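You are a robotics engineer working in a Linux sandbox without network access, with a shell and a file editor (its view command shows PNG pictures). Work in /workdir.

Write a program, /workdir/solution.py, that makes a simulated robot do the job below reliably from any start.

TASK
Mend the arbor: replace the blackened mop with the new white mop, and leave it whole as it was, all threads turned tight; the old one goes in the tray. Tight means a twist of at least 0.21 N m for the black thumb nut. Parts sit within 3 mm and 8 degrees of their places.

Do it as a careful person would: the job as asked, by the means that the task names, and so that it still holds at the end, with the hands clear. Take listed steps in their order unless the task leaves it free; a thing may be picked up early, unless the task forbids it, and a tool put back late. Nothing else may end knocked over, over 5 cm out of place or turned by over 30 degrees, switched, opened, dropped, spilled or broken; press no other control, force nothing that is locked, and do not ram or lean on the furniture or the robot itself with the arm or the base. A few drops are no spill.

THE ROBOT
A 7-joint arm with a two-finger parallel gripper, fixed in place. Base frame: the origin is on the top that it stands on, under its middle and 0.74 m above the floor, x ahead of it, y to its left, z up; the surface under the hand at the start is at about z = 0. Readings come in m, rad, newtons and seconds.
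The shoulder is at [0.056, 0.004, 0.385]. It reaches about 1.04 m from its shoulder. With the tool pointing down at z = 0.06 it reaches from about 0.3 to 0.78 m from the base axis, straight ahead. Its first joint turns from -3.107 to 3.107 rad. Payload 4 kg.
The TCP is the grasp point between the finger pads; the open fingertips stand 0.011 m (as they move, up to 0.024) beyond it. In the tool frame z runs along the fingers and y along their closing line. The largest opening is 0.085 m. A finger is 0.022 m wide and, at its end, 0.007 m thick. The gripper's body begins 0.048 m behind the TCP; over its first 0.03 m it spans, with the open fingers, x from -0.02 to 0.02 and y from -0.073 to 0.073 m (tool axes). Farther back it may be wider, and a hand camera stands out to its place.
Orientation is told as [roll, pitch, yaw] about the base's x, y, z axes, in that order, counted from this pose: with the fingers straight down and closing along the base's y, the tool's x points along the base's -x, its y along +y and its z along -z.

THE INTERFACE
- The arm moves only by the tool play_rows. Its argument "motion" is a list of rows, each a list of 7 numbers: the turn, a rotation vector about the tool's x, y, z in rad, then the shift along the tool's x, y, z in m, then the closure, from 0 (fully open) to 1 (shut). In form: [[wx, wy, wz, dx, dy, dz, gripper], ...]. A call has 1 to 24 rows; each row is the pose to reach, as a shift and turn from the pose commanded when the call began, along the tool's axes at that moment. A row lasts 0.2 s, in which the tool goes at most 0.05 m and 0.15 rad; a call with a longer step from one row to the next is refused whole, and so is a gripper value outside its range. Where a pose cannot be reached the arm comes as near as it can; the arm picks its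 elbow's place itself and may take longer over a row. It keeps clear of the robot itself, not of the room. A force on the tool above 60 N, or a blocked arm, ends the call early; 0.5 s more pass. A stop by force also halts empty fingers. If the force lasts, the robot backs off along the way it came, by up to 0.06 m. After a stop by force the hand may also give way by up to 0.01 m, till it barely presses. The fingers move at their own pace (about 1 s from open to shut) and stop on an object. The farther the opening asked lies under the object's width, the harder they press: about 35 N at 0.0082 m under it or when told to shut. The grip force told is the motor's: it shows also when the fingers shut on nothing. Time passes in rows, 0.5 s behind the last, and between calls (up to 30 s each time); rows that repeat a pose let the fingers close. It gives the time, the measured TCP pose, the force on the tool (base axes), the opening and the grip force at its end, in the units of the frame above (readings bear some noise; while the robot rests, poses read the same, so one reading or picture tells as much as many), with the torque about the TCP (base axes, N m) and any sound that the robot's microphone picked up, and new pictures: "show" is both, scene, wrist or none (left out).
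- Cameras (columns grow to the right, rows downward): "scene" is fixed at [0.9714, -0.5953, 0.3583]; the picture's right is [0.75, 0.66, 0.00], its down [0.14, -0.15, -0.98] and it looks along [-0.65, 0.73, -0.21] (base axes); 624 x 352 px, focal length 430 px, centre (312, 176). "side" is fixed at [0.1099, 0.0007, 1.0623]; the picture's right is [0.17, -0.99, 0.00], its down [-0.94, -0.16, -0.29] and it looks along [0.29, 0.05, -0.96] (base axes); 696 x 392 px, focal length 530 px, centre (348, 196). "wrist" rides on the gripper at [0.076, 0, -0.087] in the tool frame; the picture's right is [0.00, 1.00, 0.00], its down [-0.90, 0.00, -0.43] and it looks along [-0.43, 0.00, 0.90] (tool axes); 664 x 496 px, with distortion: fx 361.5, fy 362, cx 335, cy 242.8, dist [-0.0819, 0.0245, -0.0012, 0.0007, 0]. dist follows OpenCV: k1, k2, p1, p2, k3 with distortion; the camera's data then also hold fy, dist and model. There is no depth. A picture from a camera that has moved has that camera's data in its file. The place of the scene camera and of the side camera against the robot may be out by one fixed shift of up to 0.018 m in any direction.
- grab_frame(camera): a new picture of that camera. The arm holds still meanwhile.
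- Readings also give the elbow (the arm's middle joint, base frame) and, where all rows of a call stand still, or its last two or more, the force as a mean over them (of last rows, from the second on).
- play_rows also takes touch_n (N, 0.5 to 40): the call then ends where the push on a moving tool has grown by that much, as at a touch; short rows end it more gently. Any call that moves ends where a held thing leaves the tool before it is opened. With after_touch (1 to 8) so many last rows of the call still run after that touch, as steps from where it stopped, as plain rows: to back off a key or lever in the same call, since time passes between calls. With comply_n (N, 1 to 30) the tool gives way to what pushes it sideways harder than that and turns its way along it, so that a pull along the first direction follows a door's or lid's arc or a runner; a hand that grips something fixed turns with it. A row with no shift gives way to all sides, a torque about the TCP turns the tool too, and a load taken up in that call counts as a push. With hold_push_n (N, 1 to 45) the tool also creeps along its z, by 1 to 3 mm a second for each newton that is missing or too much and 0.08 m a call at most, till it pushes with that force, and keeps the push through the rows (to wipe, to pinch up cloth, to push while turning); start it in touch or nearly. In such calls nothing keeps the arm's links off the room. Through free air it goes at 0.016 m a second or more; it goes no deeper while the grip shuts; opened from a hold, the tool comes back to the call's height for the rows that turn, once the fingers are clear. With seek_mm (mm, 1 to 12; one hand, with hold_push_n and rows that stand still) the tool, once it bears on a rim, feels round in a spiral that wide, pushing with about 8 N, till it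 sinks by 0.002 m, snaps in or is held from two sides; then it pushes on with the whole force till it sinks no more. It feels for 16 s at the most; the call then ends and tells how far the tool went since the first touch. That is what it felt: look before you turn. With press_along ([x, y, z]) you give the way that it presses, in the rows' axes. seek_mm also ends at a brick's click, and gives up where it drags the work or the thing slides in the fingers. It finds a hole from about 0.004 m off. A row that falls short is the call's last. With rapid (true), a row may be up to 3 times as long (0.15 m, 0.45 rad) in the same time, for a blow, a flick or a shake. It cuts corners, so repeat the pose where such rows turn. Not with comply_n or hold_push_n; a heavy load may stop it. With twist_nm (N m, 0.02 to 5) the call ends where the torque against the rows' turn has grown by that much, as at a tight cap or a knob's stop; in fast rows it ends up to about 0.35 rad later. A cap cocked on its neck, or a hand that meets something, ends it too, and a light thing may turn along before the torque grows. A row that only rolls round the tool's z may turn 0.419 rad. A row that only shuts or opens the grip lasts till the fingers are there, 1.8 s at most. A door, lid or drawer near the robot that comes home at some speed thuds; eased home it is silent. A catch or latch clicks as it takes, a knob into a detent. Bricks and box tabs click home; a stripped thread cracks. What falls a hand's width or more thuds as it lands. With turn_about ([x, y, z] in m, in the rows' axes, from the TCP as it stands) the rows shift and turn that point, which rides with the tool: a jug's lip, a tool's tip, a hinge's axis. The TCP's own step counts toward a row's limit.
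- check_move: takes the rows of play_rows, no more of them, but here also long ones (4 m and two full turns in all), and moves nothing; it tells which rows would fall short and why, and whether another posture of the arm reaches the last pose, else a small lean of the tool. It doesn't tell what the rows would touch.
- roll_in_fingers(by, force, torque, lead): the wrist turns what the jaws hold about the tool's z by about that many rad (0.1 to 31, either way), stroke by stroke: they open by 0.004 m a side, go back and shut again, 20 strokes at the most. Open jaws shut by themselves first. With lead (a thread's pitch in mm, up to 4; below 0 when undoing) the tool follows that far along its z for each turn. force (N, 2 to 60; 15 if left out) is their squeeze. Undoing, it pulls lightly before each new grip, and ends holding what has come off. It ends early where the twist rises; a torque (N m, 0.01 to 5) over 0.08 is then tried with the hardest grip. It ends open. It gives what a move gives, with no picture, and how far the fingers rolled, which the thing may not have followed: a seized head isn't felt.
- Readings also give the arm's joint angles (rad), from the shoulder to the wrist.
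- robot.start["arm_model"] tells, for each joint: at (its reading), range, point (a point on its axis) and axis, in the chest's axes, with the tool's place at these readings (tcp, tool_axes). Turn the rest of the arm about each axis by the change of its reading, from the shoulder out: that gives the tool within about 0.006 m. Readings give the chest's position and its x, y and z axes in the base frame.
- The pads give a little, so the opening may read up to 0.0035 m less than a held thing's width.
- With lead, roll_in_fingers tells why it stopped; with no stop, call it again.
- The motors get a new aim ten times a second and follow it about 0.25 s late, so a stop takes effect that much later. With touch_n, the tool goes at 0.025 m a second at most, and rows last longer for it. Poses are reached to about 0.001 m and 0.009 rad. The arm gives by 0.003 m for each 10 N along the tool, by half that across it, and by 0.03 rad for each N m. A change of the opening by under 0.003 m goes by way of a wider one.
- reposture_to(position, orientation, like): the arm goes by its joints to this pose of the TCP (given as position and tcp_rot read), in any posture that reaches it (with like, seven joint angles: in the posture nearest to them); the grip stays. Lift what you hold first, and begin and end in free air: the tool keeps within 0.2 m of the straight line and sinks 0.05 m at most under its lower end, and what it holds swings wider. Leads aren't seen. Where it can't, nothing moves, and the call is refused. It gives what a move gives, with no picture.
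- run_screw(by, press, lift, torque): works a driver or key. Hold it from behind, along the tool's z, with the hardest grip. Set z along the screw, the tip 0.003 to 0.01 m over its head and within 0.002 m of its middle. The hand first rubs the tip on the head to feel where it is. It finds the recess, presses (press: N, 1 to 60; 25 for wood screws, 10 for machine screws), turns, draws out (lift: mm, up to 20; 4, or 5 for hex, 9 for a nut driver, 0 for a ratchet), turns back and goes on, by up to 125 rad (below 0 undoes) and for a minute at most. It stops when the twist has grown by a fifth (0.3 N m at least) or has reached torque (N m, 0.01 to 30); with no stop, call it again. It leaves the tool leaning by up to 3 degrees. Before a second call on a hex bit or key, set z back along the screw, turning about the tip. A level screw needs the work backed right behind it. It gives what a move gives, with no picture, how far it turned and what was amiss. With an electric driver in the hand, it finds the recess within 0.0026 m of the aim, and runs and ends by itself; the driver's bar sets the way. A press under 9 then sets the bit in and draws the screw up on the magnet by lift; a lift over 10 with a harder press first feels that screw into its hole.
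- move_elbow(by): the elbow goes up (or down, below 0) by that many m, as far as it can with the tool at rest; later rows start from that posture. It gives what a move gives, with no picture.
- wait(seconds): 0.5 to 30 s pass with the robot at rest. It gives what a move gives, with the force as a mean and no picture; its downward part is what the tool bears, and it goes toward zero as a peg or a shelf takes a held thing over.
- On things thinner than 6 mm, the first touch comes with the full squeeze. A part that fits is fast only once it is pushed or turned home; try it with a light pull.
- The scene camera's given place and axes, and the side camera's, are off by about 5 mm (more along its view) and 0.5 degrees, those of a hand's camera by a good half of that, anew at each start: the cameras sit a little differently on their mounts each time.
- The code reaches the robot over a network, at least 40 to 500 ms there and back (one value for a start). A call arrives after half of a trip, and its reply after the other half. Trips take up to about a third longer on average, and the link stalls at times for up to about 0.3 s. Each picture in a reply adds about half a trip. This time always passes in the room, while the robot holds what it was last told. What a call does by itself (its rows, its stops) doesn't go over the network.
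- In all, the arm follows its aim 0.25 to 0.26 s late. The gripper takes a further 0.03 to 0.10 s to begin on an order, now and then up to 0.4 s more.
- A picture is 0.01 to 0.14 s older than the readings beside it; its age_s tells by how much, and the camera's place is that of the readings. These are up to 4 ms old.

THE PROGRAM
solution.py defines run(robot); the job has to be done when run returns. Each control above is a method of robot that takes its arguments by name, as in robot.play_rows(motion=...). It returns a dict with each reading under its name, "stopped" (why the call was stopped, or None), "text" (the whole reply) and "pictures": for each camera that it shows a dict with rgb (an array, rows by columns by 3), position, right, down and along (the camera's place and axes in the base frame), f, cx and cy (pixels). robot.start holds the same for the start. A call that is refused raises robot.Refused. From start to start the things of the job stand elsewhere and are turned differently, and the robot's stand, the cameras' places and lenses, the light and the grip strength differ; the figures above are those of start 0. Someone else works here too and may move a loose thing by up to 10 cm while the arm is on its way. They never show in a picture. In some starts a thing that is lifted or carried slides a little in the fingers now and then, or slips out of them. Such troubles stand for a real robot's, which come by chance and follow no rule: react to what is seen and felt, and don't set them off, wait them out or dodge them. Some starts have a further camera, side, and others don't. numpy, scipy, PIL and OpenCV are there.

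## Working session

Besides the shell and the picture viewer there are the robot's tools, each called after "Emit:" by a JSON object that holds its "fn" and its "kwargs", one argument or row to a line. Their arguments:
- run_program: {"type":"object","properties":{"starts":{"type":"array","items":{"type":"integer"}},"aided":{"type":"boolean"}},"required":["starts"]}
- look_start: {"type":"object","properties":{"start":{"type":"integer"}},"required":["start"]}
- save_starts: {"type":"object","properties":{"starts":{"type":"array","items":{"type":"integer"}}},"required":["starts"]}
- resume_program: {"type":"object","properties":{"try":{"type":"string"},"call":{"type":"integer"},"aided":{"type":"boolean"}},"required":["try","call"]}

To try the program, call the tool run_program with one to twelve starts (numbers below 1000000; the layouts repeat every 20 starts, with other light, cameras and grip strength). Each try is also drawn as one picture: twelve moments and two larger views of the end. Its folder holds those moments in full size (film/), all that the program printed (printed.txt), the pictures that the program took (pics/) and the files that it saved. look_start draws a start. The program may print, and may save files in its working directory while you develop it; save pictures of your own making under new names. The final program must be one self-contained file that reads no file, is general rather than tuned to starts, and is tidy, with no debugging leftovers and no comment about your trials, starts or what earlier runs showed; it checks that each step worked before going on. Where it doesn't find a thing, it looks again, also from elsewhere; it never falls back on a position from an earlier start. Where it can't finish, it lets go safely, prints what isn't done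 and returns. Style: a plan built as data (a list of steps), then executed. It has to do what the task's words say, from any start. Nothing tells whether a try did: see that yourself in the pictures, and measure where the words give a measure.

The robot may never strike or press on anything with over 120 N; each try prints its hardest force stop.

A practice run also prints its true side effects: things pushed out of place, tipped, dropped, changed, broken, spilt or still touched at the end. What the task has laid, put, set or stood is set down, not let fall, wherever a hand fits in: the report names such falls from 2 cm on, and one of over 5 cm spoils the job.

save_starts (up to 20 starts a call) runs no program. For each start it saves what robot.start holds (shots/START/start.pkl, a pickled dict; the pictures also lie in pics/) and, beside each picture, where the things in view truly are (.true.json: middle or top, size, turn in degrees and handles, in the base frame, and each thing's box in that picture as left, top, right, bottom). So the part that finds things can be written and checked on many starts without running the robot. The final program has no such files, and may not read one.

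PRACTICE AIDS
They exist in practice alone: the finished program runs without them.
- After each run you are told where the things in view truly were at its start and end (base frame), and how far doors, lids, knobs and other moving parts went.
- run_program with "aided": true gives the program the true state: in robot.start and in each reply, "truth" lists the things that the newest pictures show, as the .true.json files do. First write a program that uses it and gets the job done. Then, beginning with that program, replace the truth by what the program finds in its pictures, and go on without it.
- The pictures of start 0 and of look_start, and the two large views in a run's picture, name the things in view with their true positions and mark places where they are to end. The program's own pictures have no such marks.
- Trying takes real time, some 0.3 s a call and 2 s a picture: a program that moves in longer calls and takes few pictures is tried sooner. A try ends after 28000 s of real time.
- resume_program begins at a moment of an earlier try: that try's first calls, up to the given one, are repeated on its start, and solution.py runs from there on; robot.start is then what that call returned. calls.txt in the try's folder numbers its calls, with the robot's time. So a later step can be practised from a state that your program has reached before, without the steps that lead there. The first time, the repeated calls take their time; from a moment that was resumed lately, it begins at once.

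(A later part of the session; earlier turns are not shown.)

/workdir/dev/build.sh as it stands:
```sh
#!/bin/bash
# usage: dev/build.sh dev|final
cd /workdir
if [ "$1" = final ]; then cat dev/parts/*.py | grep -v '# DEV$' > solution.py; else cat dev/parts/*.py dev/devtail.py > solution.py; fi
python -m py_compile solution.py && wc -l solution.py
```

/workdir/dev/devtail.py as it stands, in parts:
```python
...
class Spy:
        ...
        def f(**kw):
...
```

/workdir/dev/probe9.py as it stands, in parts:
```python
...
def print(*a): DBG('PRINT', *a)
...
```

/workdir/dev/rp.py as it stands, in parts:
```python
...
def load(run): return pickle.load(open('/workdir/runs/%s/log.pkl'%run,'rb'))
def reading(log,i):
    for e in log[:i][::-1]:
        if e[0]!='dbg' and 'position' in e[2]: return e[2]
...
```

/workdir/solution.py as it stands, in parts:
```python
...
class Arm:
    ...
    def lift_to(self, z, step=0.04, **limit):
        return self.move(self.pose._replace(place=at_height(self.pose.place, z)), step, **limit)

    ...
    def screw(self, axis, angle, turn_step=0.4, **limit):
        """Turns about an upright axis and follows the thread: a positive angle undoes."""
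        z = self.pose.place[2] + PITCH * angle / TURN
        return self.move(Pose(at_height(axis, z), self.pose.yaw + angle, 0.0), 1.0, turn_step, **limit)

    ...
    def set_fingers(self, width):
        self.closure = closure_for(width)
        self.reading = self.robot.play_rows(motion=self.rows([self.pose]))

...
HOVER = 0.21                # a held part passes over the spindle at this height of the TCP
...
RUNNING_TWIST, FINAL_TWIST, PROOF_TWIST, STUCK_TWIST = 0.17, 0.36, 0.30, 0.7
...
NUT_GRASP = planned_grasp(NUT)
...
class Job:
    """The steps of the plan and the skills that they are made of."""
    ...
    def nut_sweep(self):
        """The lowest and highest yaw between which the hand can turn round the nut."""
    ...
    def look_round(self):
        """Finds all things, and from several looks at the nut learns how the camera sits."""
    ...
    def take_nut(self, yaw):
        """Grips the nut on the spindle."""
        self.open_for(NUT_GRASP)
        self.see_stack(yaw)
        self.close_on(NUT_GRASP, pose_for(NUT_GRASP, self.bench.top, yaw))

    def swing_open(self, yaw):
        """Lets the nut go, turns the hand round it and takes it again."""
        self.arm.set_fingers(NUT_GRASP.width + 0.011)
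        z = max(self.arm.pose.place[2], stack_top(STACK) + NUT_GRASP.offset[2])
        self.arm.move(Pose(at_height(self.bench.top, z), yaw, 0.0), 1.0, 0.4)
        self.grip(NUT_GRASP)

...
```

View /workdir/runs/035_start182/film.png

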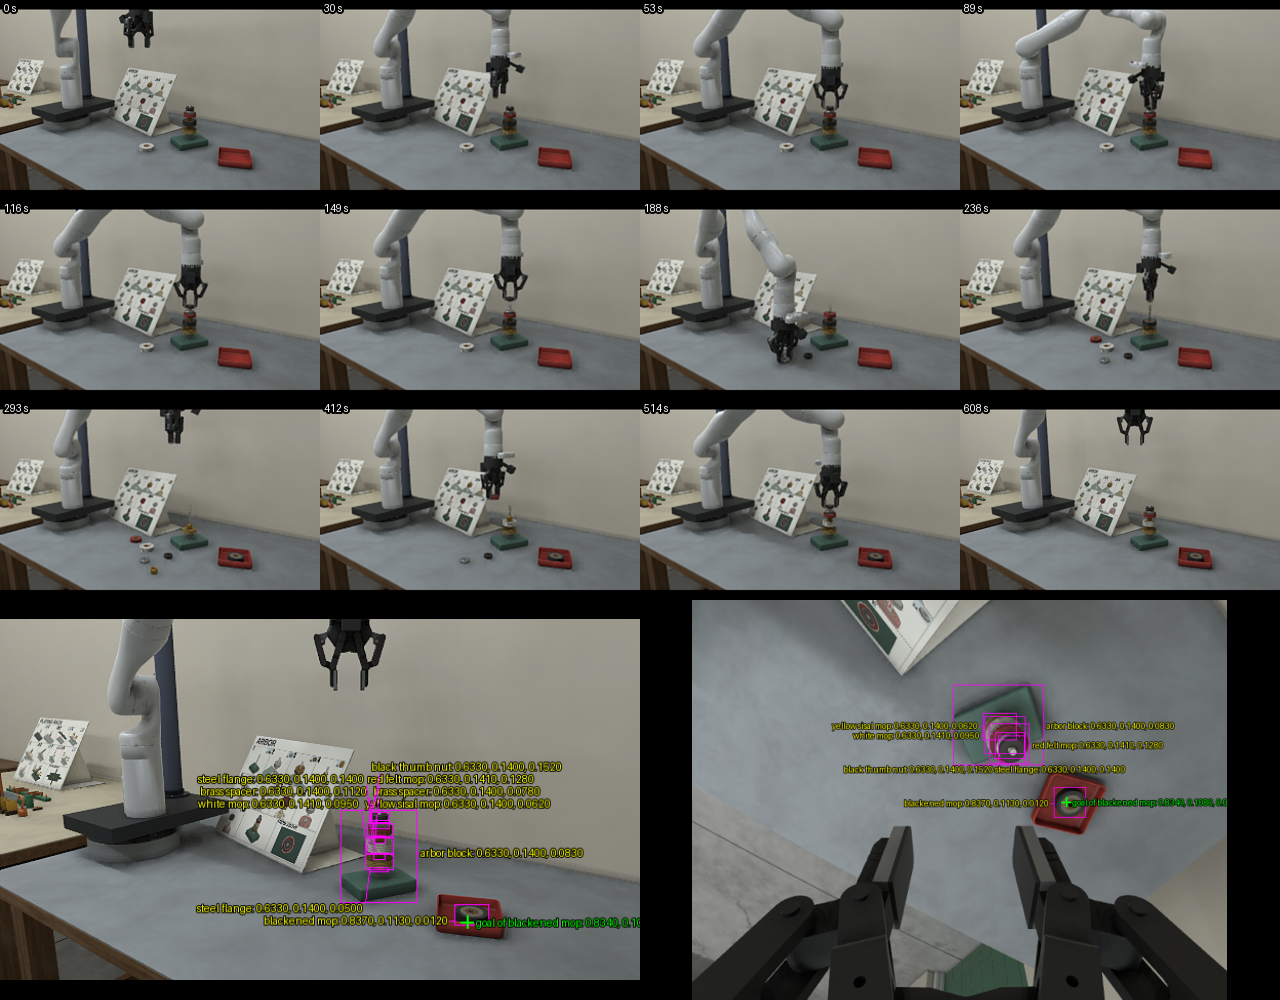

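```bash
cd /workdir && for s in 180 182 183 184 185 190; do echo "== $s: $(ls runs/035_start$s/pics/*.png | wc -l) pics"; cat runs/035_start$s/printed.txt | head -3; done; ls runs/035_start180/pics | head -8; cat runs/035_start180/pics/$(ls runs/035_start180/pics | grep json | sed -n 10p); echo; cat dev/devtail.py | head -70; ls runs/034_start151
```

```text
== 180: 55 pics
put the flange back: the fingers didn't close on the flange
Done: the white mop is on, the nut is tight and the blackened mop is in the tray.
== 182: 55 pics
put the red mop back: the fingers met something above the red mop
Done: the white mop is on, the nut is tight and the blackened mop is in the tray.
== 183: 58 pics
put the white mop on: the white mop isn't where it was
Done: the white mop is on, the nut is tight and the blackened mop is in the tray.
== 184: 58 pics
put the white mop on: the fingers didn't close on the white mop
Done: the white mop is on, the nut is tight and the blackened mop is in the tray.
== 185: 55 pics
put the nut back: the fingers didn't close on the thumb nut
Done: the white mop is on, the nut is tight and the blackened mop is in the tray.
== 190: 55 pics
put the red mop back: the fingers didn't close on the red mop
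Done: the white mop is on, the nut is tight and the blackened mop is in the tray.
000_scene.json
000_scene.png
000_side.json
000_side.png
000_wrist.json
000_wrist.png
001_wrist.json
001_wrist.png
{"position": [0.3874, 0.1535, 0.2963], "right": [-0.9694, 0.2453, 0.0011], "down": [0.2218, 0.8745, 0.4312], "along": [0.1049, 0.4183, -0.9023], "f": 361.5, "cx": 335.0, "cy": 242.8, "fy": 362.0, "dist": [-0.0819, 0.0245, -0.0012, 0.0007, 0], "model": "radial", "age_s": 0.045}


# ---- dev logging
import pickle, time, builtins, traceback
LOG, LINES = [], []
def fmt(x):
    if isinstance(x, np.ndarray): return np.array2string(x, precision=4 if abs(x).max() < 1 else 2, suppress_small=True, separator=',').replace(' ', '')
    if isinstance(x, (float, np.floating)): return '%.3f' % x
    return str(x)
def DBG(*a):
    LINES.append(' '.join(fmt(x) for x in a)); LOG.append(('dbg', a))
def print(*a):
    DBG('PRINT', *a); builtins.print(*a)
class Spy:
    def __init__(s, r):
        s.r = r; s.start = r.start; s.Refused = r.Refused; s.n = 0; s.last = r.start
        LOG.append(('start', {}, r.start))
    def __getattr__(s, name):
        def f(**kw):
            s.n += 1
            try: o = getattr(s.r, name)(**kw)
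            except s.Refused as e:
                LINES.append('%d %s REFUSED %s' % (s.n, name, e)); raise
            LOG.append((name, kw, o))
            k = {a: b for a, b in kw.items() if a not in ('motion', 'like', 'position', 'orientation', 'camera')}
            if 'position' in o:
                s.last = o
                extra = [l for l in o['text'].split('\n') if 'sound' in l or 'heard' in l or 'reach' in l]
                LINES.append('%d %.1f %s%s n%d p%s y%.2f q%s F%s M%.2f w%.4f %s %s' % (s.n, o['time'], name[:4], k or '', len(kw.get('motion', [])), fmt(np.array(o['position'])), o['tcp_rot'][2], ",".join("%.1f" % q for q in o["joint angles"][4:]), o['wrist_force'], o['moment'][2], o['width'], (o['stopped'] or '')[:150], extra or ''))
            elif name == 'grab_frame':
                LINES.append('%d pic[%d] %s' % (s.n, len(LOG) - 1, ' '.join('%s%s/%s' % (t['name'].split()[-2][:3] + t['name'].split()[-1][:3], t['centre'], t['tilt']) for t in o.get('truth', []) if 'centre' in t and ' ' in t['name'] and t['name'] not in ('yellow sisal mop', 'arbor leaflet') and not (t['name'] in ('steel flange', 'brass spacer') and .045 < t['centre'][2] < .08)).replace(', ', ',')))
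            elif 'every row' not in o['text']: LINES.append('%d check %s' % (s.n, o['text'][:80].replace('\n', ' ')))
            return o
        return f
_run = run
def run(robot):
    t = time.time()
    try: _run(Spy(robot))
    except Exception: DBG('CRASH', traceback.format_exc()); raise
    finally:
        open('trace.txt', 'w').write('\n'.join(LINES) + '\n'); pickle.dump(LOG, open('log.pkl', 'wb'))
        builtins.print('real %.0f s' % (time.time() - t))
calls.txt
film
film.png
log.pkl
pics
printed.txt
solution.py
trace.txt
```

```bash
cd /workdir && for d in runs/034_start*; do echo -n "$d: "; grep -E "twist_nm': 0.(36|3)\}" $d/trace.txt | sed -E "s/.*twist_nm': ([0-9.]+).* M(-?[0-9.]+) w[0-9.]+ (.{0,30}).*/limit \1 Mz \2 [\3]/" | tr '\n' ';'; echo; done
python - <<'E'
import json,glob,numpy as np,cv2
rows=[]
for s in (180,182,183,184,185,190):
    fs=sorted(glob.glob(f'runs/035_start{s}/pics/*_wrist.json'))
    zs=[json.load(open(f))['position'][2] for f in fs]
    # the first mid-run survey (three high views in a row after low ones)
    hi=[i for i in range(8,len(zs)-4) if zs[i]>0.48 and zs[i-1]<0.45]
    i=hi[0]
    low=[j for j in range(i+3,len(zs)) if zs[j]<0.2][0]
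    print(s,i,low,[round(z,2) for z in zs[i-3:i+6]])
    ims=[cv2.resize(cv2.imread(fs[j].replace('.json','.png')),(332,248)) for j in (i-1,i,i+1,low)]
    for im,j in zip(ims,(i-1,i,i+1,low)): cv2.putText(im,f'{s} #{j}',(4,16),0,0.55,(0,255,255),1)
    rows.append(np.hstack(ims))
cv2.imwrite('dev/m035.png',np.vstack(rows))
E
```

```text
runs/034_start151: limit 0.36 Mz -0.20 [stopped in row 12: the torque ];limit 0.3 Mz -0.05 [stopped in row 3: the torque g];
runs/034_start153: limit 0.36 Mz 0.09 [stopped in row 4: the torque g];limit 0.3 Mz -0.08 [stopped in row 7: the torque g];
runs/034_start154: limit 0.36 Mz -0.11 [stopped in row 11: the torque ];limit 0.3 Mz -0.29 [stopped in row 3: the torque g];
runs/034_start155: limit 0.36 Mz -0.19 [stopped in row 12: the torque ];limit 0.3 Mz -0.10 [stopped in row 3: the torque g];
runs/034_start156: limit 0.36 Mz -0.25 [stopped in row 11: the torque ];limit 0.3 Mz -0.17 [stopped in row 3: the torque g];
runs/034_start157: limit 0.36 Mz -0.17 [stopped in row 6: the torque g];limit 0.3 Mz -0.11 [stopped in row 3: the torque g];
runs/034_start158: limit 0.36 Mz -0.01 [stopped in row 7: the torque g];limit 0.3 Mz -0.16 [stopped in row 3: the torque g];
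runs/034_start159: limit 0.36 Mz -0.04 [stopped in row 12: the torque ];limit 0.3 Mz -0.17 [stopped in row 3: the torque g];
runs/034_start161: limit 0.36 Mz -0.13 [stopped in row 11: the torque ];limit 0.3 Mz -0.18 [stopped in row 3: the torque g];
runs/034_start163: limit 0.36 Mz 0.05 [stopped in row 13: the torque ];limit 0.3 Mz -0.03 [stopped in row 3: the torque g];
runs/034_start166: limit 0.36 Mz -0.16 [stopped in row 12: the torque ];limit 0.3 Mz -0.17 [stopped in row 3: the torque g];
runs/034_start172: limit 0.36 Mz -0.18 [stopped in row 11: the torque ];limit 0.3 Mz -0.18 [stopped in row 3: the torque g];
180 37 40 [0.3, 0.29, 0.17, 0.51, 0.51, 0.51, 0.18, 0.11, 0.3]
182 33 36 [0.3, 0.3, 0.18, 0.51, 0.51, 0.51, 0.18, 0.11, 0.29]
183 25 28 [0.14, 0.32, 0.18, 0.51, 0.51, 0.51, 0.18, 0.11, 0.3]
184 25 31 [0.14, 0.32, 0.18, 0.51, 0.51, 0.51, 0.51, 0.51, 0.51]
185 41 44 [0.3, 0.3, 0.18, 0.51, 0.51, 0.51, 0.18, 0.11, 0.3]
190 33 36 [0.3, 0.3, 0.18, 0.51, 0.51, 0.51, 0.18, 0.11, 0.3]
```

View /workdir/dev/m035.png

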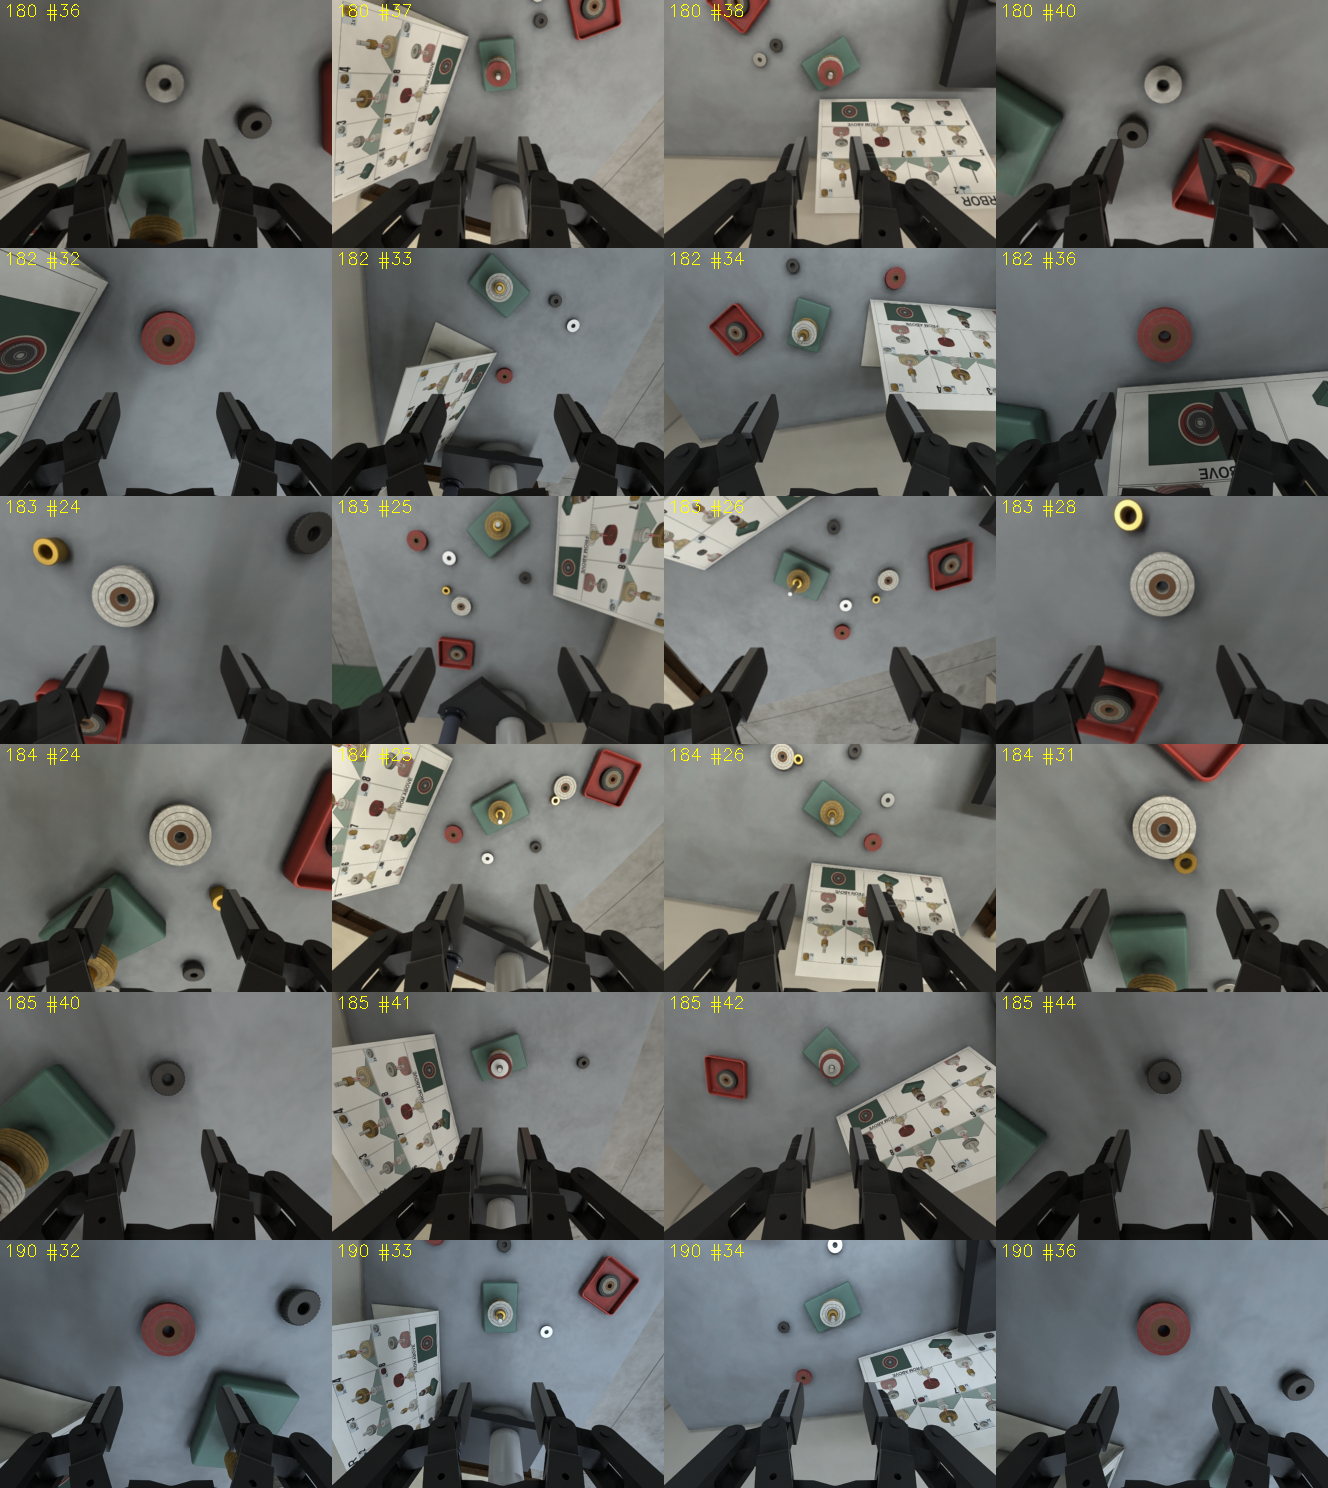

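```bash
cd /workdir && for s in 151 153 157 158 163; do echo == $s; grep -B3 -A2 -E "twist_nm': 0.36\}" runs/034_start$s/trace.txt | cut -c1-210; done; python - <<'E'
import pickle
L=pickle.load(open('runs/034_start153/log.pkl','rb'))
for e in L:
    if e[0]=='play_rows' and e[1].get('twist_nm') in (0.36,0.3): print(e[2]['text'],'\n')
E
```

```text
== 151
344 724.4 play n12 p[0.6185,0.2331,0.1722] y-0.53 q0.9,1.3,1.7 F[0.3, 0.7, -0.3] M0.03 w0.0422  
345 726.0 play n1 p[0.6183,0.2332,0.1721] y-0.53 q0.9,1.3,1.7 F[-0.1, -0.9, 0.9] M-0.03 w0.0307  
346 728.9 play{'twist_nm': 0.17} n12 p[0.6185,0.2333,0.1717] y-2.52 q0.0,1.0,0.2 F[0.6, 1.0, 0.1] M-0.15 w0.0307 stopped in row 7: the torque grew by the amount asked; the commanded pose is now the measured one
347 735.1 play{'twist_nm': 0.36} n24 p[0.6184,0.2332,0.1716] y-2.82 q-0.0,1.0,-0.0 F[-0.4, 1.0, 0.6] M-0.20 w0.0299 stopped in row 12: the torque grew by the amount asked; the commanded pose is now the measured
348 736.6 play{'twist_nm': 0.3} n8 p[0.6184,0.2332,0.1715] y-2.83 q-0.0,1.0,-0.1 F[0.0, 0.9, 0.3] M-0.05 w0.0299 stopped in row 3: the torque grew by the amount asked; the commanded pose is now the measured one
349 738.2 play n1 p[0.6184,0.2332,0.1715] y-2.83 q-0.0,1.0,-0.1 F[-0.6, 0.2, 0.8] M0.01 w0.0452  
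== 153
309 508.1 play n12 p[0.5354,0.3531,0.172] y-0.30 q1.1,1.3,1.6 F[0.5, 0.2, -0.9] M0.03 w0.0424  
310 509.3 play n1 p[0.535,0.3525,0.1715] y-0.31 q1.1,1.3,1.6 F[-0.5, -1.7, 0.0] M0.05 w0.0308  
311 511.8 play{'twist_nm': 0.17} n12 p[0.5355,0.3529,0.1711] y-2.32 q0.0,1.0,0.2 F[0.7, -0.1, 1.1] M-0.08 w0.0304 stopped in row 7: the torque grew by the amount asked; the commanded pose is now the measured on
312 513.8 play{'twist_nm': 0.36} n24 p[0.5357,0.3527,0.171] y-2.40 q0.0,1.0,0.1 F[-0.4, 0.2, 0.2] M0.09 w0.0304 stopped in row 4: the torque grew by the amount asked; the commanded pose is now the measured one 
313 517.0 play{'twist_nm': 0.3} n8 p[0.5355,0.3526,0.1708] y-2.48 q-0.0,1.0,0.0 F[0.7, -0.1, 0.3] M-0.08 w0.0304 stopped in row 7: the torque grew by the amount asked; the commanded pose is now the measured one
314 518.2 play n1 p[0.5355,0.3526,0.1708] y-2.48 q-0.0,1.0,0.0 F[-0.1, -0.6, -0.7] M0.03 w0.0457  
== 157
383 583.3 play n12 p[0.4979,0.3205,0.1714] y-0.31 q0.8,1.1,1.6 F[-0.4, -0.5, 0.1] M-0.01 w0.0429  
384 584.5 play n1 p[0.4982,0.3212,0.1709] y-0.31 q0.8,1.1,1.6 F[1.3, 1.7, -0.1] M0.00 w0.0309  
385 587.0 play{'twist_nm': 0.17} n12 p[0.4981,0.3207,0.1704] y-2.46 q-0.0,0.9,0.1 F[-1.5, -0.4, 0.4] M-0.14 w0.0307 stopped in row 7: the torque grew by the amount asked; the commanded pose is now the measured 
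386 589.5 play{'twist_nm': 0.36} n24 p[0.4982,0.3209,0.1704] y-2.60 q-0.1,0.9,-0.0 F[-0.5, -0.3, -0.6] M-0.17 w0.0307 stopped in row 6: the torque grew by the amount asked; the commanded pose is now the measure
387 590.6 play{'twist_nm': 0.3} n8 p[0.4981,0.3209,0.1704] y-2.60 q-0.1,0.9,-0.0 F[-0.1, -1.3, 0.7] M-0.11 w0.0302 stopped in row 3: the torque grew by the amount asked; the commanded pose is now the measured o
388 591.6 play n1 p[0.4981,0.3209,0.1704] y-2.60 q-0.1,0.9,-0.0 F[0.0, -0.6, -0.1] M0.00 w0.0454  
== 158
358 559.2 play n12 p[0.3501,0.2847,0.1715] y-0.21 q1.0,0.9,1.3 F[-0.1, -0.3, -0.4] M-0.04 w0.0418  
359 560.4 play n1 p[0.3498,0.284,0.1715] y-0.21 q1.0,0.9,1.3 F[0.9, -0.1, 0.2] M0.02 w0.0304  
360 562.8 play{'twist_nm': 0.17} n12 p[0.3495,0.2839,0.1711] y-2.35 q0.1,0.6,-0.0 F[0.0, -0.7, 0.3] M-0.11 w0.0304 stopped in row 7: the torque grew by the amount asked; the commanded pose is now the measured o
361 565.9 play{'twist_nm': 0.36} n24 p[0.3495,0.284,0.171] y-2.52 q0.0,0.6,-0.2 F[0.2, -1.1, -0.5] M-0.01 w0.0304 stopped in row 7: the torque grew by the amount asked; the commanded pose is now the measured on
362 567.0 play{'twist_nm': 0.3} n8 p[0.3495,0.284,0.171] y-2.53 q0.0,0.6,-0.2 F[0.6, -0.2, -1.1] M-0.16 w0.0304 stopped in row 3: the torque grew by the amount asked; the commanded pose is now the measured one 
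363 568.0 play n1 p[0.3494,0.284,0.1709] y-2.53 q0.0,0.6,-0.2 F[-0.4, -0.3, 0.0] M-0.01 w0.0451  
== 163
461 781.4 play n12 p[0.4401,0.4986,0.1703] y-0.05 q1.0,1.3,1.7 F[0.4, 0.2, -0.4] M0.01 w0.0420  
462 782.8 play n1 p[0.4399,0.4988,0.1703] y-0.05 q1.0,1.3,1.7 F[0.4, -0.1, -0.2] M0.02 w0.0310  
463 785.7 play{'twist_nm': 0.17} n12 p[0.4405,0.4989,0.1692] y-2.06 q-0.0,1.1,0.2 F[0.1, -0.5, -0.3] M-0.10 w0.0304 stopped in row 6: the torque grew by the amount asked; the commanded pose is now the measured 
464 791.4 play{'twist_nm': 0.36} n24 p[0.4406,0.4989,0.1688] y-2.41 q-0.1,1.1,-0.1 F[0.5, -0.3, 1.1] M0.05 w0.0300 stopped in row 13: the torque grew by the amount asked; the commanded pose is now the measured 
465 792.6 play{'twist_nm': 0.3} n8 p[0.4406,0.4989,0.1688] y-2.43 q-0.1,1.1,-0.1 F[0.2, -0.4, 0.2] M-0.03 w0.0300 stopped in row 3: the torque grew by the amount asked; the commanded pose is now the measured on
466 793.9 play n1 p[0.4406,0.4987,0.1686] y-2.42 q-0.1,1.1,-0.1 F[0.0, 0.6, -0.2] M-0.01 w0.0452  
time: 513.8
position: [0.5357, 0.3527, 0.171]
tcp_rot: [0.0, 0.0, -2.395]
wrist_force: [-0.4, 0.2, 0.2]
moment: [-0.25, -0.19, 0.09]
width: 0.0304
grip_force: 30.3
joint angles: [0.627, 0.89, -0.017, 1.248, 0.016, 1.002, 0.099]
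elbow: [0.3271, 0.1891, 0.648]
joints allow a turn about the tool's z of: [3.665, -3.491]
chest position: [-0.0001, 0.0002, 0.3848]
chest axes: [[1.0, 0.0, 0.0], [0.0, 1.0, 0.0], [0.0, 0.0, 1.0]]
stopped in row 4: the torque grew by the amount asked; the commanded pose is now the measured one 

time: 517.0
position: [0.5355, 0.3526, 0.1708]
tcp_rot: [0.0, 0.002, -2.485]
wrist_force: [0.7, -0.1, 0.3]
moment: [-0.11, -0.08, -0.08]
width: 0.0304
grip_force: 31.0
joint angles: [0.639, 0.888, 0.003, 1.253, -0.003, 0.997, 0.023]
elbow: [0.327, 0.1908, 0.648]
joints allow a turn about the tool's z of: [3.665, -3.665]
chest position: [-0.0001, 0.0002, 0.3848]
chest axes: [[1.0, 0.0, 0.0], [0.0, 1.0, 0.0], [0.0, 0.0, 1.0]]
stopped in row 7: the torque grew by the amount asked; the commanded pose is now the measured one 
```

```bash
cd /workdir; ls dev runs | head -150 | tr '\n' ' '; echo; ls runs/019*; cat runs/019*/printed.txt | head -90 | cut -c1-200
```

```text
dev: base.py build.sh data.py devtail.py drops.py drops_0.pkl drops_1.pkl drops_10.pkl drops_11.pkl drops_12.pkl drops_13.pkl drops_2.pkl drops_3.pkl drops_4.pkl drops_6.pkl drops_7.pkl drops_9.pkl ed.py elb.py fit5.py holds.py ins.py m035.png mont.py parts parts_017 parts_026 parts_028 parts_034 probe1.py probe10.py probe2.py probe3.py probe4.py probe5.py probe6.py probe7.py probe8.py probe9.py refs.pkl res.sh rp.py sol_017.py sol_026_final.py sol_028_final.py sol_035_final.py stats.py t10.py t5.py t5b.py t5c.py t5d.py t5e.py t6.py t7.py t8.py t9.py tr.sh true.pkl vis.py  runs: 002_start0 003_start0 004_start0 005_start0 006_start0 007_start0 007_start1 007_start19 007_start6 007_start7 008_start20 008_start21 008_start22 008_start23 008_start24 008_start25 008_start26 008_start27 008_start28 008_start29 009_start30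 009_start31 009_start32 009_start33 009_start34 009_start35 009_start36 009_start37 009_start38 009_start39 010_start18 011_start0 012_start0 013_start0 014_start0 015_start0 016_start0 016_start3 016_start6 017_start0 017_start1 017_start2 017_start4 018_start10 018_start11 018_start12 018_start13 018_start14 018_start15 018_start16 018_start17 018_start5 018_start7 018_start8 018_start9 019_start5 019_start8 020_start0 020_start1 020_start10 020_start11 020_start12 020_start13 020_start2 020_start3 020_start4 020_start6 020_start7 020_start9 021_start41 021_start42 021_start43 021_start48 021_start51 021_start57 022_start40 022_start44 022_start45 022_start46 022_start47 022_start49 023_start50 023_start52 023_start53 023_start54 024_start50 024_start52 
runs/019_start5:
calls.txt
film
film.png
log.pkl
pics
printed.txt
solution.py
trace.txt

runs/019_start8:
calls.txt
film
film.png
log.pkl
pics
printed.txt
solution.py
trace.txt
before nut-block 0.0 [0.533, 0.034, 0.152]
curve 1 1:0.02 1:-0.04 2:-0.06 3:-0.12 3:-0.07 4:-0.02 5:-0.08 6:-0.06 6:-0.03 7:-0.04 8:-0.08 8:-0.03 9:-0.07 10:-0.03 10:-0.06 11:-0.10 12:-0.06 12:-0.05 13:-0.08 14:-0.11 15:0.01 15:-0.06
curve 1 4:-0.05 8:0.03 12:0.01 16:-0.02 20:-0.01 24:-0.01 28:-0.03 32:0.05 36:0.00 40:-0.03
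after nut-block 52.0 [0.533, 0.034, 0.152]
placed nut-block 162.0 [0.533, 0.034, 0.161]
before nut-block 123.0 [0.532, 0.034, 0.152]
curve 1 0:-0.12 1:0.09 2:-0.08 3:-0.10 3:0.06 4:0.02 5:-0.12 5:-0.14 6:-0.08 6:-0.07 7:-0.08 8:-0.09 9:-0.05 9:-0.04 10:-0.12 11:-0.01 11:-0.06 12:-0.03 13:-0.09 13:-0.06 14:-0.07 15:-0.11
curve 1 4:-0.12 8:-0.09 12:-0.09 16:-0.01 20:-0.03 24:-0.02 28:-0.05 32:-0.02 36:-0.04 40:-0.08
after nut-block 172.0 [0.533, 0.034, 0.152]
Done: the white mop is on, the nut is tight and the blackened mop is in the tray.
real 710 s
before nut-block 0.0 [0.434, -0.152, 0.152]
curve 1 1:0.07 1:-0.01 2:-0.05 3:-0.04 3:-0.09 4:-0.02 5:-0.06 5:-0.07 6:-0.10 7:-0.05 7:-0.12 8:-0.08 9:-0.04 9:-0.01 10:-0.03 11:-0.09 11:-0.05 12:-0.03 13:-0.07 14:-0.03 14:-0.02 15:-0.03
curve 1 4:-0.05 8:-0.03 12:-0.04 16:-0.04 20:-0.04 24:-0.05 28:-0.05 32:0.00 36:-0.05 40:-0.05
after nut-block 51.0 [0.434, -0.152, 0.152]
placed nut-block 164.0 [0.434, -0.152, 0.161]
before nut-block 114.0 [0.434, -0.152, 0.152]
curve 1 0:-0.22 1:-0.18 1:-0.10 2:-0.18 3:-0.10 4:-0.05 4:-0.16 5:-0.20 6:-0.14 6:-0.07 7:-0.13 8:0.13 8:-0.09 9:-0.15 10:-0.02 10:-0.13 11:-0.20 12:-0.02 12:-0.11 13:-0.11 14:0.10 15:0.15
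curve 1 3:-0.15 8:-0.10 12:-0.06 16:-0.07 20:-0.05 24:-0.10 28:-0.06 32:-0.05 36:-0.08 40:-0.04
after nut-block 169.0 [0.434, -0.152, 0.152]
Done: the white mop is on, the nut is tight and the blackened mop is in the tray.
real 638 s
```

```bash
cd /workdir
cat dev/probe10.py | head -60; python - <<'E'
import pickle
L=pickle.load(open('runs/019_start5/log.pkl','rb'))
for t in L[0][2]['truth']: print(t)
E
```

```text
# probe: which ways up from the near tray are in reach
def _run(robot):
    arm = Arm(robot, lambda p: np.inf)
    arm.pose = Pose(arm.place, arm.reading['tcp_rot'][2], 0.6); arm.closure = closure_for(0.0665)
    builtins.print(arm.place, arm.reading['tcp_rot'], arm.reading['elbow'])
    for lean in (0.0, 0.3, 0.6):
        for least in (0.3, 0.42, 0.55):
            builtins.print(lean, least, [arm.reaches([Pose(at_radius(arm.place, least, .67, .35), arm.pose.yaw + dy, lean)]) for dy in (0, .6, 1.2)])
{'name': 'arbor block', 'centre': [0.533, 0.034, 0.083], 'size': [0.13, 0.09, 0.166], 'yaw': -68.0, 'tilt': 0, 'foot_top_z': [0.0, 0.166]}
{'name': 'yellow sisal mop', 'centre': [0.533, 0.034, 0.062], 'size': [0.056, 0.056, 0.014], 'yaw': -68.0, 'tilt': 0, 'foot_top_z': [0.055, 0.069]}
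{'name': 'white mop', 'centre': [0.694, -0.025, 0.008], 'size': [0.056, 0.056, 0.016], 'yaw': 17.0, 'tilt': 0, 'foot_top_z': [0.0, 0.016]}
{'name': 'brass spacer', 'centre': [0.533, 0.034, 0.112], 'size': [0.022, 0.021, 0.018], 'yaw': -68.0, 'tilt': 0, 'foot_top_z': [0.103, 0.121]}
{'name': 'red felt mop', 'centre': [0.533, 0.034, 0.128], 'size': [0.05, 0.05, 0.014], 'yaw': -68.0, 'tilt': 0, 'foot_top_z': [0.121, 0.135]}
{'name': 'steel flange', 'centre': [0.533, 0.034, 0.14], 'size': [0.036, 0.034, 0.01], 'yaw': -68.0, 'tilt': 0, 'foot_top_z': [0.135, 0.145]}
{'name': 'black thumb nut', 'centre': [0.533, 0.034, 0.152], 'size': [0.031, 0.031, 0.014], 'yaw': -68.0, 'tilt': 0, 'foot_top_z': [0.145, 0.159]}
{'name': 'blackened mop', 'centre': [0.533, 0.034, 0.095], 'size': [0.056, 0.056, 0.016], 'yaw': -68.0, 'tilt': 0, 'foot_top_z': [0.087, 0.103]}
{'name': 'scrap', 'top': [0.828, -0.026, 0.004], 'size': [0.104, 0.104], 'yaw': -31.0}
{'name': 'arbor leaflet', 'centre': [0.36, 0.265, 0.133], 'size': [0.42, 0.193, 0.265], 'yaw': 10.0, 'tilt': 0, 'foot_top_z': [0.0, 0.265]}
```

```bash
cd /workdir && cat > dev/probe11.py <<'E'

# probe: nut angle reached for a twist limit from a fresh grip, against the initial state and my own way
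def _run(robot):
    job = Job(robot); job.look_round()
    arm, bench = job.arm, job.bench
    low, high = job.nut_sweep(); mid = (low + high) / 2
    def ang():
        t = {x['name']: x for x in arm.reading['truth']}
        return (t['black thumb nut']['yaw'] - t['arbor block']['yaw'] + 150) % 360 - 150
    def say(tag): return '%s %.0f(M%.2f)' % (tag, ang(), arm.reading['moment'][2])
    def undo_to(deg):
        job.swing_open(low + 0.3)
        arm.screw(bench.top, np.radians(deg - ang()), 0.2)
        arm.screw(bench.top, np.radians(deg - ang()), 0.1)
    job.take_nut(mid)
    builtins.print(say('initial'))
    for L in (0.12, 0.21, 0.21, 0.30, 0.36):
        undo_to(50)
        job.swing_open(mid + 0.4)
        out = [say('L=%.2f from' % L)]; y0 = arm.pose.yaw
        hit = arm.screw(bench.top, -1.4, 0.04, twist_nm=L)
        out += [say('stop'), str(hit), 'hand %.0f' % np.degrees(arm.pose.yaw - y0)]
        arm.set_fingers(NUT_GRASP.width + 0.011); out.append(say('open'))
        builtins.print(*out)
    for k in range(5):
        undo_to(110 + 7 * k)
        job.swing_open(high)
        out = [say('own from')]
        arm.screw(bench.top, low - arm.pose.yaw, twist_nm=RUNNING_TWIST); out.append(say('run'))
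        if arm.pose.yaw < low + 1.2: job.swing_open(low + 1.2); out.append('regrip')
        arm.screw(bench.top, -1.0, 0.03, twist_nm=FINAL_TWIST); out.append(say('final'))
        arm.screw(bench.top, -0.15, 0.02, twist_nm=PROOF_TWIST); out.append(say('proof'))
        arm.set_fingers(NUT_GRASP.width + 0.011); out.append(say('open'))
        builtins.print(*out)
    arm.lift_to(HOVER, 0.02)
E
dev/build.sh dev && cat dev/probe11.py >> solution.py
```

```text
1512 solution.py
```

Emit:
{"fn": "run_program", "kwargs": {
  "starts": [5,8,13],
  "aided": true
}}

```text
start 5: the program ran to its end; ended at 320 s after 141 calls; force stops 0; side effects: none; picture: runs/036_start5/film.png
truly, at the start (base frame, m): arbor block middle [0.533, 0.034, 0.083], turned -68.0 degrees; yellow sisal mop middle [0.533, 0.034, 0.062], turned -68.0 degrees; white mop middle [0.694, -0.025, 0.008], turned 17.0 degrees; brass spacer middle [0.533, 0.034, 0.112], turned -68.0 degrees; red felt mop middle [0.533, 0.034, 0.128], turned -68.0 degrees; steel flange middle [0.533, 0.034, 0.14], turned -68.0 degrees; black thumb nut middle [0.533, 0.034, 0.152], turned -68.0 degrees; blackened mop middle [0.533, 0.034, 0.095], turned -68.0 degrees; scrap top [0.828, -0.026, 0.004], turned -31.0 degrees; arbor leaflet middle [0.36, 0.265, 0.133], turned 10.0 degrees
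truly, at the end (base frame, m): arbor block middle [0.533, 0.034, 0.083], turned -68.0 degrees; yellow sisal mop middle [0.533, 0.034, 0.062], turned -80.0 degrees; white mop middle [0.694, -0.025, 0.008], turned 17.0 degrees; brass spacer middle [0.533, 0.034, 0.112], turned -106.0 degrees; red felt mop middle [0.533, 0.034, 0.128], turned -115.0 degrees; steel flange middle [0.533, 0.034, 0.14], turned -119.0 degrees; black thumb nut middle [0.533, 0.034, 0.152], turned -97.0 degrees; blackened mop middle [0.533, 0.034, 0.095], turned -98.0 degrees; scrap top [0.828, -0.026, 0.004], turned -31.0 degrees; arbor leaflet middle [0.36, 0.265, 0.133], turned 10.0 degrees; tray middle [0.828, -0.026, 0.013], turned -31.0 degrees
initial 0(M0.03)
L=0.12 from 51(M0.03) stop 2(M-0.07) True hand -48 open 2(M0.01)
L=0.21 from 50(M0.00) stop -17(M-0.11) True hand -67 open -17(M0.01)
L=0.21 from 50(M-0.02) stop -20(M-0.08) True hand -69 open -19(M-0.01)
L=0.30 from 50(M0.00) stop -27(M-0.04) True hand -77 open -27(M0.02)
L=0.36 from 50(M0.05) stop -28(M0.20) False hand -80 open -29(M0.00)
own from 110(M0.00) run -11(M-0.07) final -27(M-0.04) proof -28(M-0.11) open -27(M0.00)
own from 117(M0.00) run -2(M0.03) final -27(M-0.15) proof -27(M-0.13) open -27(M0.02)
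own from 124(M0.02) run -11(M-0.14) final -28(M-0.17) proof -29(M-0.10) open -29(M-0.02)
own from 131(M0.01) run -13(M-0.10) final -28(M-0.08) proof -28(M-0.12) open -28(M0.00)
own from 138(M0.02) run -11(M-0.10) final -28(M-0.12) proof -29(M-0.13) open -29(M0.05)
real 532 s

start 8: the program ran to its end; ended at 272 s after 139 calls; force stops 0; side effects: none; picture: runs/036_start8/film.png
truly, at the start (base frame, m): arbor block middle [0.434, -0.152, 0.083], turned -119.0 degrees; steel flange middle [0.434, -0.152, 0.05], turned -119.0 degrees; yellow sisal mop middle [0.434, -0.152, 0.062], turned -119.0 degrees; brass spacer middle [0.434, -0.152, 0.078], turned -119.0 degrees; white mop middle [0.514, -0.352, 0.008], turned 36.0 degrees; brass spacer middle [0.434, -0.152, 0.112], turned -119.0 degrees; red felt mop middle [0.434, -0.152, 0.128], turned -119.0 degrees; steel flange middle [0.434, -0.152, 0.14], turned -119.0 degrees; black thumb nut middle [0.434, -0.152, 0.152], turned -119.0 degrees; blackened mop middle [0.434, -0.152, 0.095], turned -119.0 degrees; scrap top [0.704, -0.31, 0.004], turned -68.0 degrees
truly, at the end (base frame, m): arbor block middle [0.434, -0.152, 0.083], turned -120.0 degrees; steel flange middle [0.434, -0.152, 0.05], turned -126.0 degrees; yellow sisal mop middle [0.434, -0.152, 0.062], turned -133.0 degrees; brass spacer middle [0.434, -0.152, 0.078], turned -142.0 degrees; white mop middle [0.514, -0.352, 0.008], turned 36.0 degrees; brass spacer middle [0.434, -0.152, 0.112], turned -160.0 degrees; red felt mop middle [0.434, -0.152, 0.128], turned -169.0 degrees; steel flange middle [0.434, -0.152, 0.14], turned -173.0 degrees; black thumb nut middle [0.434, -0.152, 0.152], turned -150.0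 degrees; blackened mop middle [0.434, -0.152, 0.095], turned -151.0 degrees; scrap top [0.704, -0.31, 0.004], turned -68.0 degrees; arbor leaflet middle [0.495, 0.124, 0.133], turned -43.0 degrees; tray middle [0.704, -0.31, 0.013], turned -68.0 degrees
initial 0(M0.03)
L=0.12 from 50(M0.04) stop 1(M-0.04) True hand -49 open 1(M0.00)
L=0.21 from 50(M0.07) stop -22(M-0.05) True hand -72 open -22(M0.01)
L=0.21 from 49(M0.01) stop -20(M-0.10) True hand -69 open -20(M0.03)
L=0.30 from 50(M0.04) stop -29(M0.27) False hand -80 open -30(M0.03)
L=0.36 from 50(M-0.05) stop -30(M0.32) False hand -80 open -30(M-0.02)
own from 110(M0.04) run -12(M-0.14) final -28(M-0.14) proof -29(M-0.18) open -29(M-0.03)
own from 117(M-0.02) run -8(M-0.10) final -27(M0.05) proof -27(M-0.06) open -27(M0.01)
own from 124(M0.00) run -7(M-0.06) final -26(M-0.13) proof -27(M-0.13) open -26(M0.01)
own from 130(M0.02) run -14(M-0.11) final -27(M-0.07) proof -28(M-0.10) open -28(M0.00)
own from 138(M0.00) run -12(M0.04) final -29(M-0.12) proof -30(M-0.02) open -30(M-0.01)
real 482 s

start 13: the program ran to its end; ended at 271 s after 141 calls; force stops 0; side effects: none; picture: runs/036_start13/film.png
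truly, at the start (base frame, m): arbor block middle [0.535, 0.352, 0.083], turned -178.0 degrees; yellow sisal mop middle [0.535, 0.352, 0.062], turned -178.0 degrees; white mop middle [0.5, 0.116, 0.008], turned -71.0 degrees; brass spacer middle [0.535, 0.352, 0.112], turned -178.0 degrees; red felt mop middle [0.535, 0.352, 0.128], turned -178.0 degrees; steel flange middle [0.535, 0.352, 0.14], turned -178.0 degrees; black thumb nut middle [0.535, 0.352, 0.152], turned -178.0 degrees; blackened mop middle [0.535, 0.352, 0.095], turned -178.0 degrees; scrap top [0.405, 0.236, 0.004], turned 119.0 degrees
truly, at the end (base frame, m): arbor block middle [0.535, 0.352, 0.083], turned -178.0 degrees; yellow sisal mop middle [0.535, 0.352, 0.062], turned 171.0 degrees; white mop middle [0.5, 0.116, 0.008], turned -71.0 degrees; brass spacer middle [0.535, 0.352, 0.112], turned 146.0 degrees; red felt mop middle [0.535, 0.352, 0.128], turned 138.0 degrees; steel flange middle [0.535, 0.352, 0.14], turned 134.0 degrees; black thumb nut middle [0.535, 0.352, 0.152], turned 155.0 degrees; blackened mop middle [0.535, 0.352, 0.095], turned 154.0 degrees; scrap top [0.405, 0.236, 0.004], turned 119.0 degrees; tray middle [0.405, 0.236, 0.013], turned 119.0 degrees; arbor leaflet middle [0.811, 0.238, 0.133], turned -139.0 degrees
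initial 0(M0.02)
L=0.12 from 51(M0.00) stop 2(M-0.06) True hand -49 open 2(M0.00)
L=0.21 from 50(M0.01) stop -21(M-0.09) True hand -71 open -21(M0.04)
L=0.21 from 50(M-0.01) stop -23(M-0.08) True hand -73 open -23(M0.02)
L=0.30 from 50(M-0.02) stop -25(M0.19) False hand -80 open -26(M0.00)
L=0.36 from 50(M0.00) stop -29(M0.22) False hand -80 open -29(M0.00)
own from 111(M0.03) run -10(M-0.07) final -26(M-0.14) proof -27(M-0.10) open -27(M-0.02)
own from 117(M0.05) run -12(M-0.09) final -27(M-0.06) proof -27(M-0.13) open -27(M0.00)
own from 123(M0.02) run -20(M-0.14) final -28(M-0.11) proof -29(M-0.12) open -29(M0.02)
own from 131(M0.04) run -12(M0.03) final -27(M-0.12) proof -27(M-0.12) open -27(M0.01)
own from 138(M-0.01) run -7(M-0.07) final -26(M-0.07) proof -27(M-0.13) open -27(M0.01)
real 456 s
```

```bash
cd /workdir && dev/build.sh final && cmp solution.py dev/sol_035_final.py && echo identical
```

```text
1457 solution.py
identical
```

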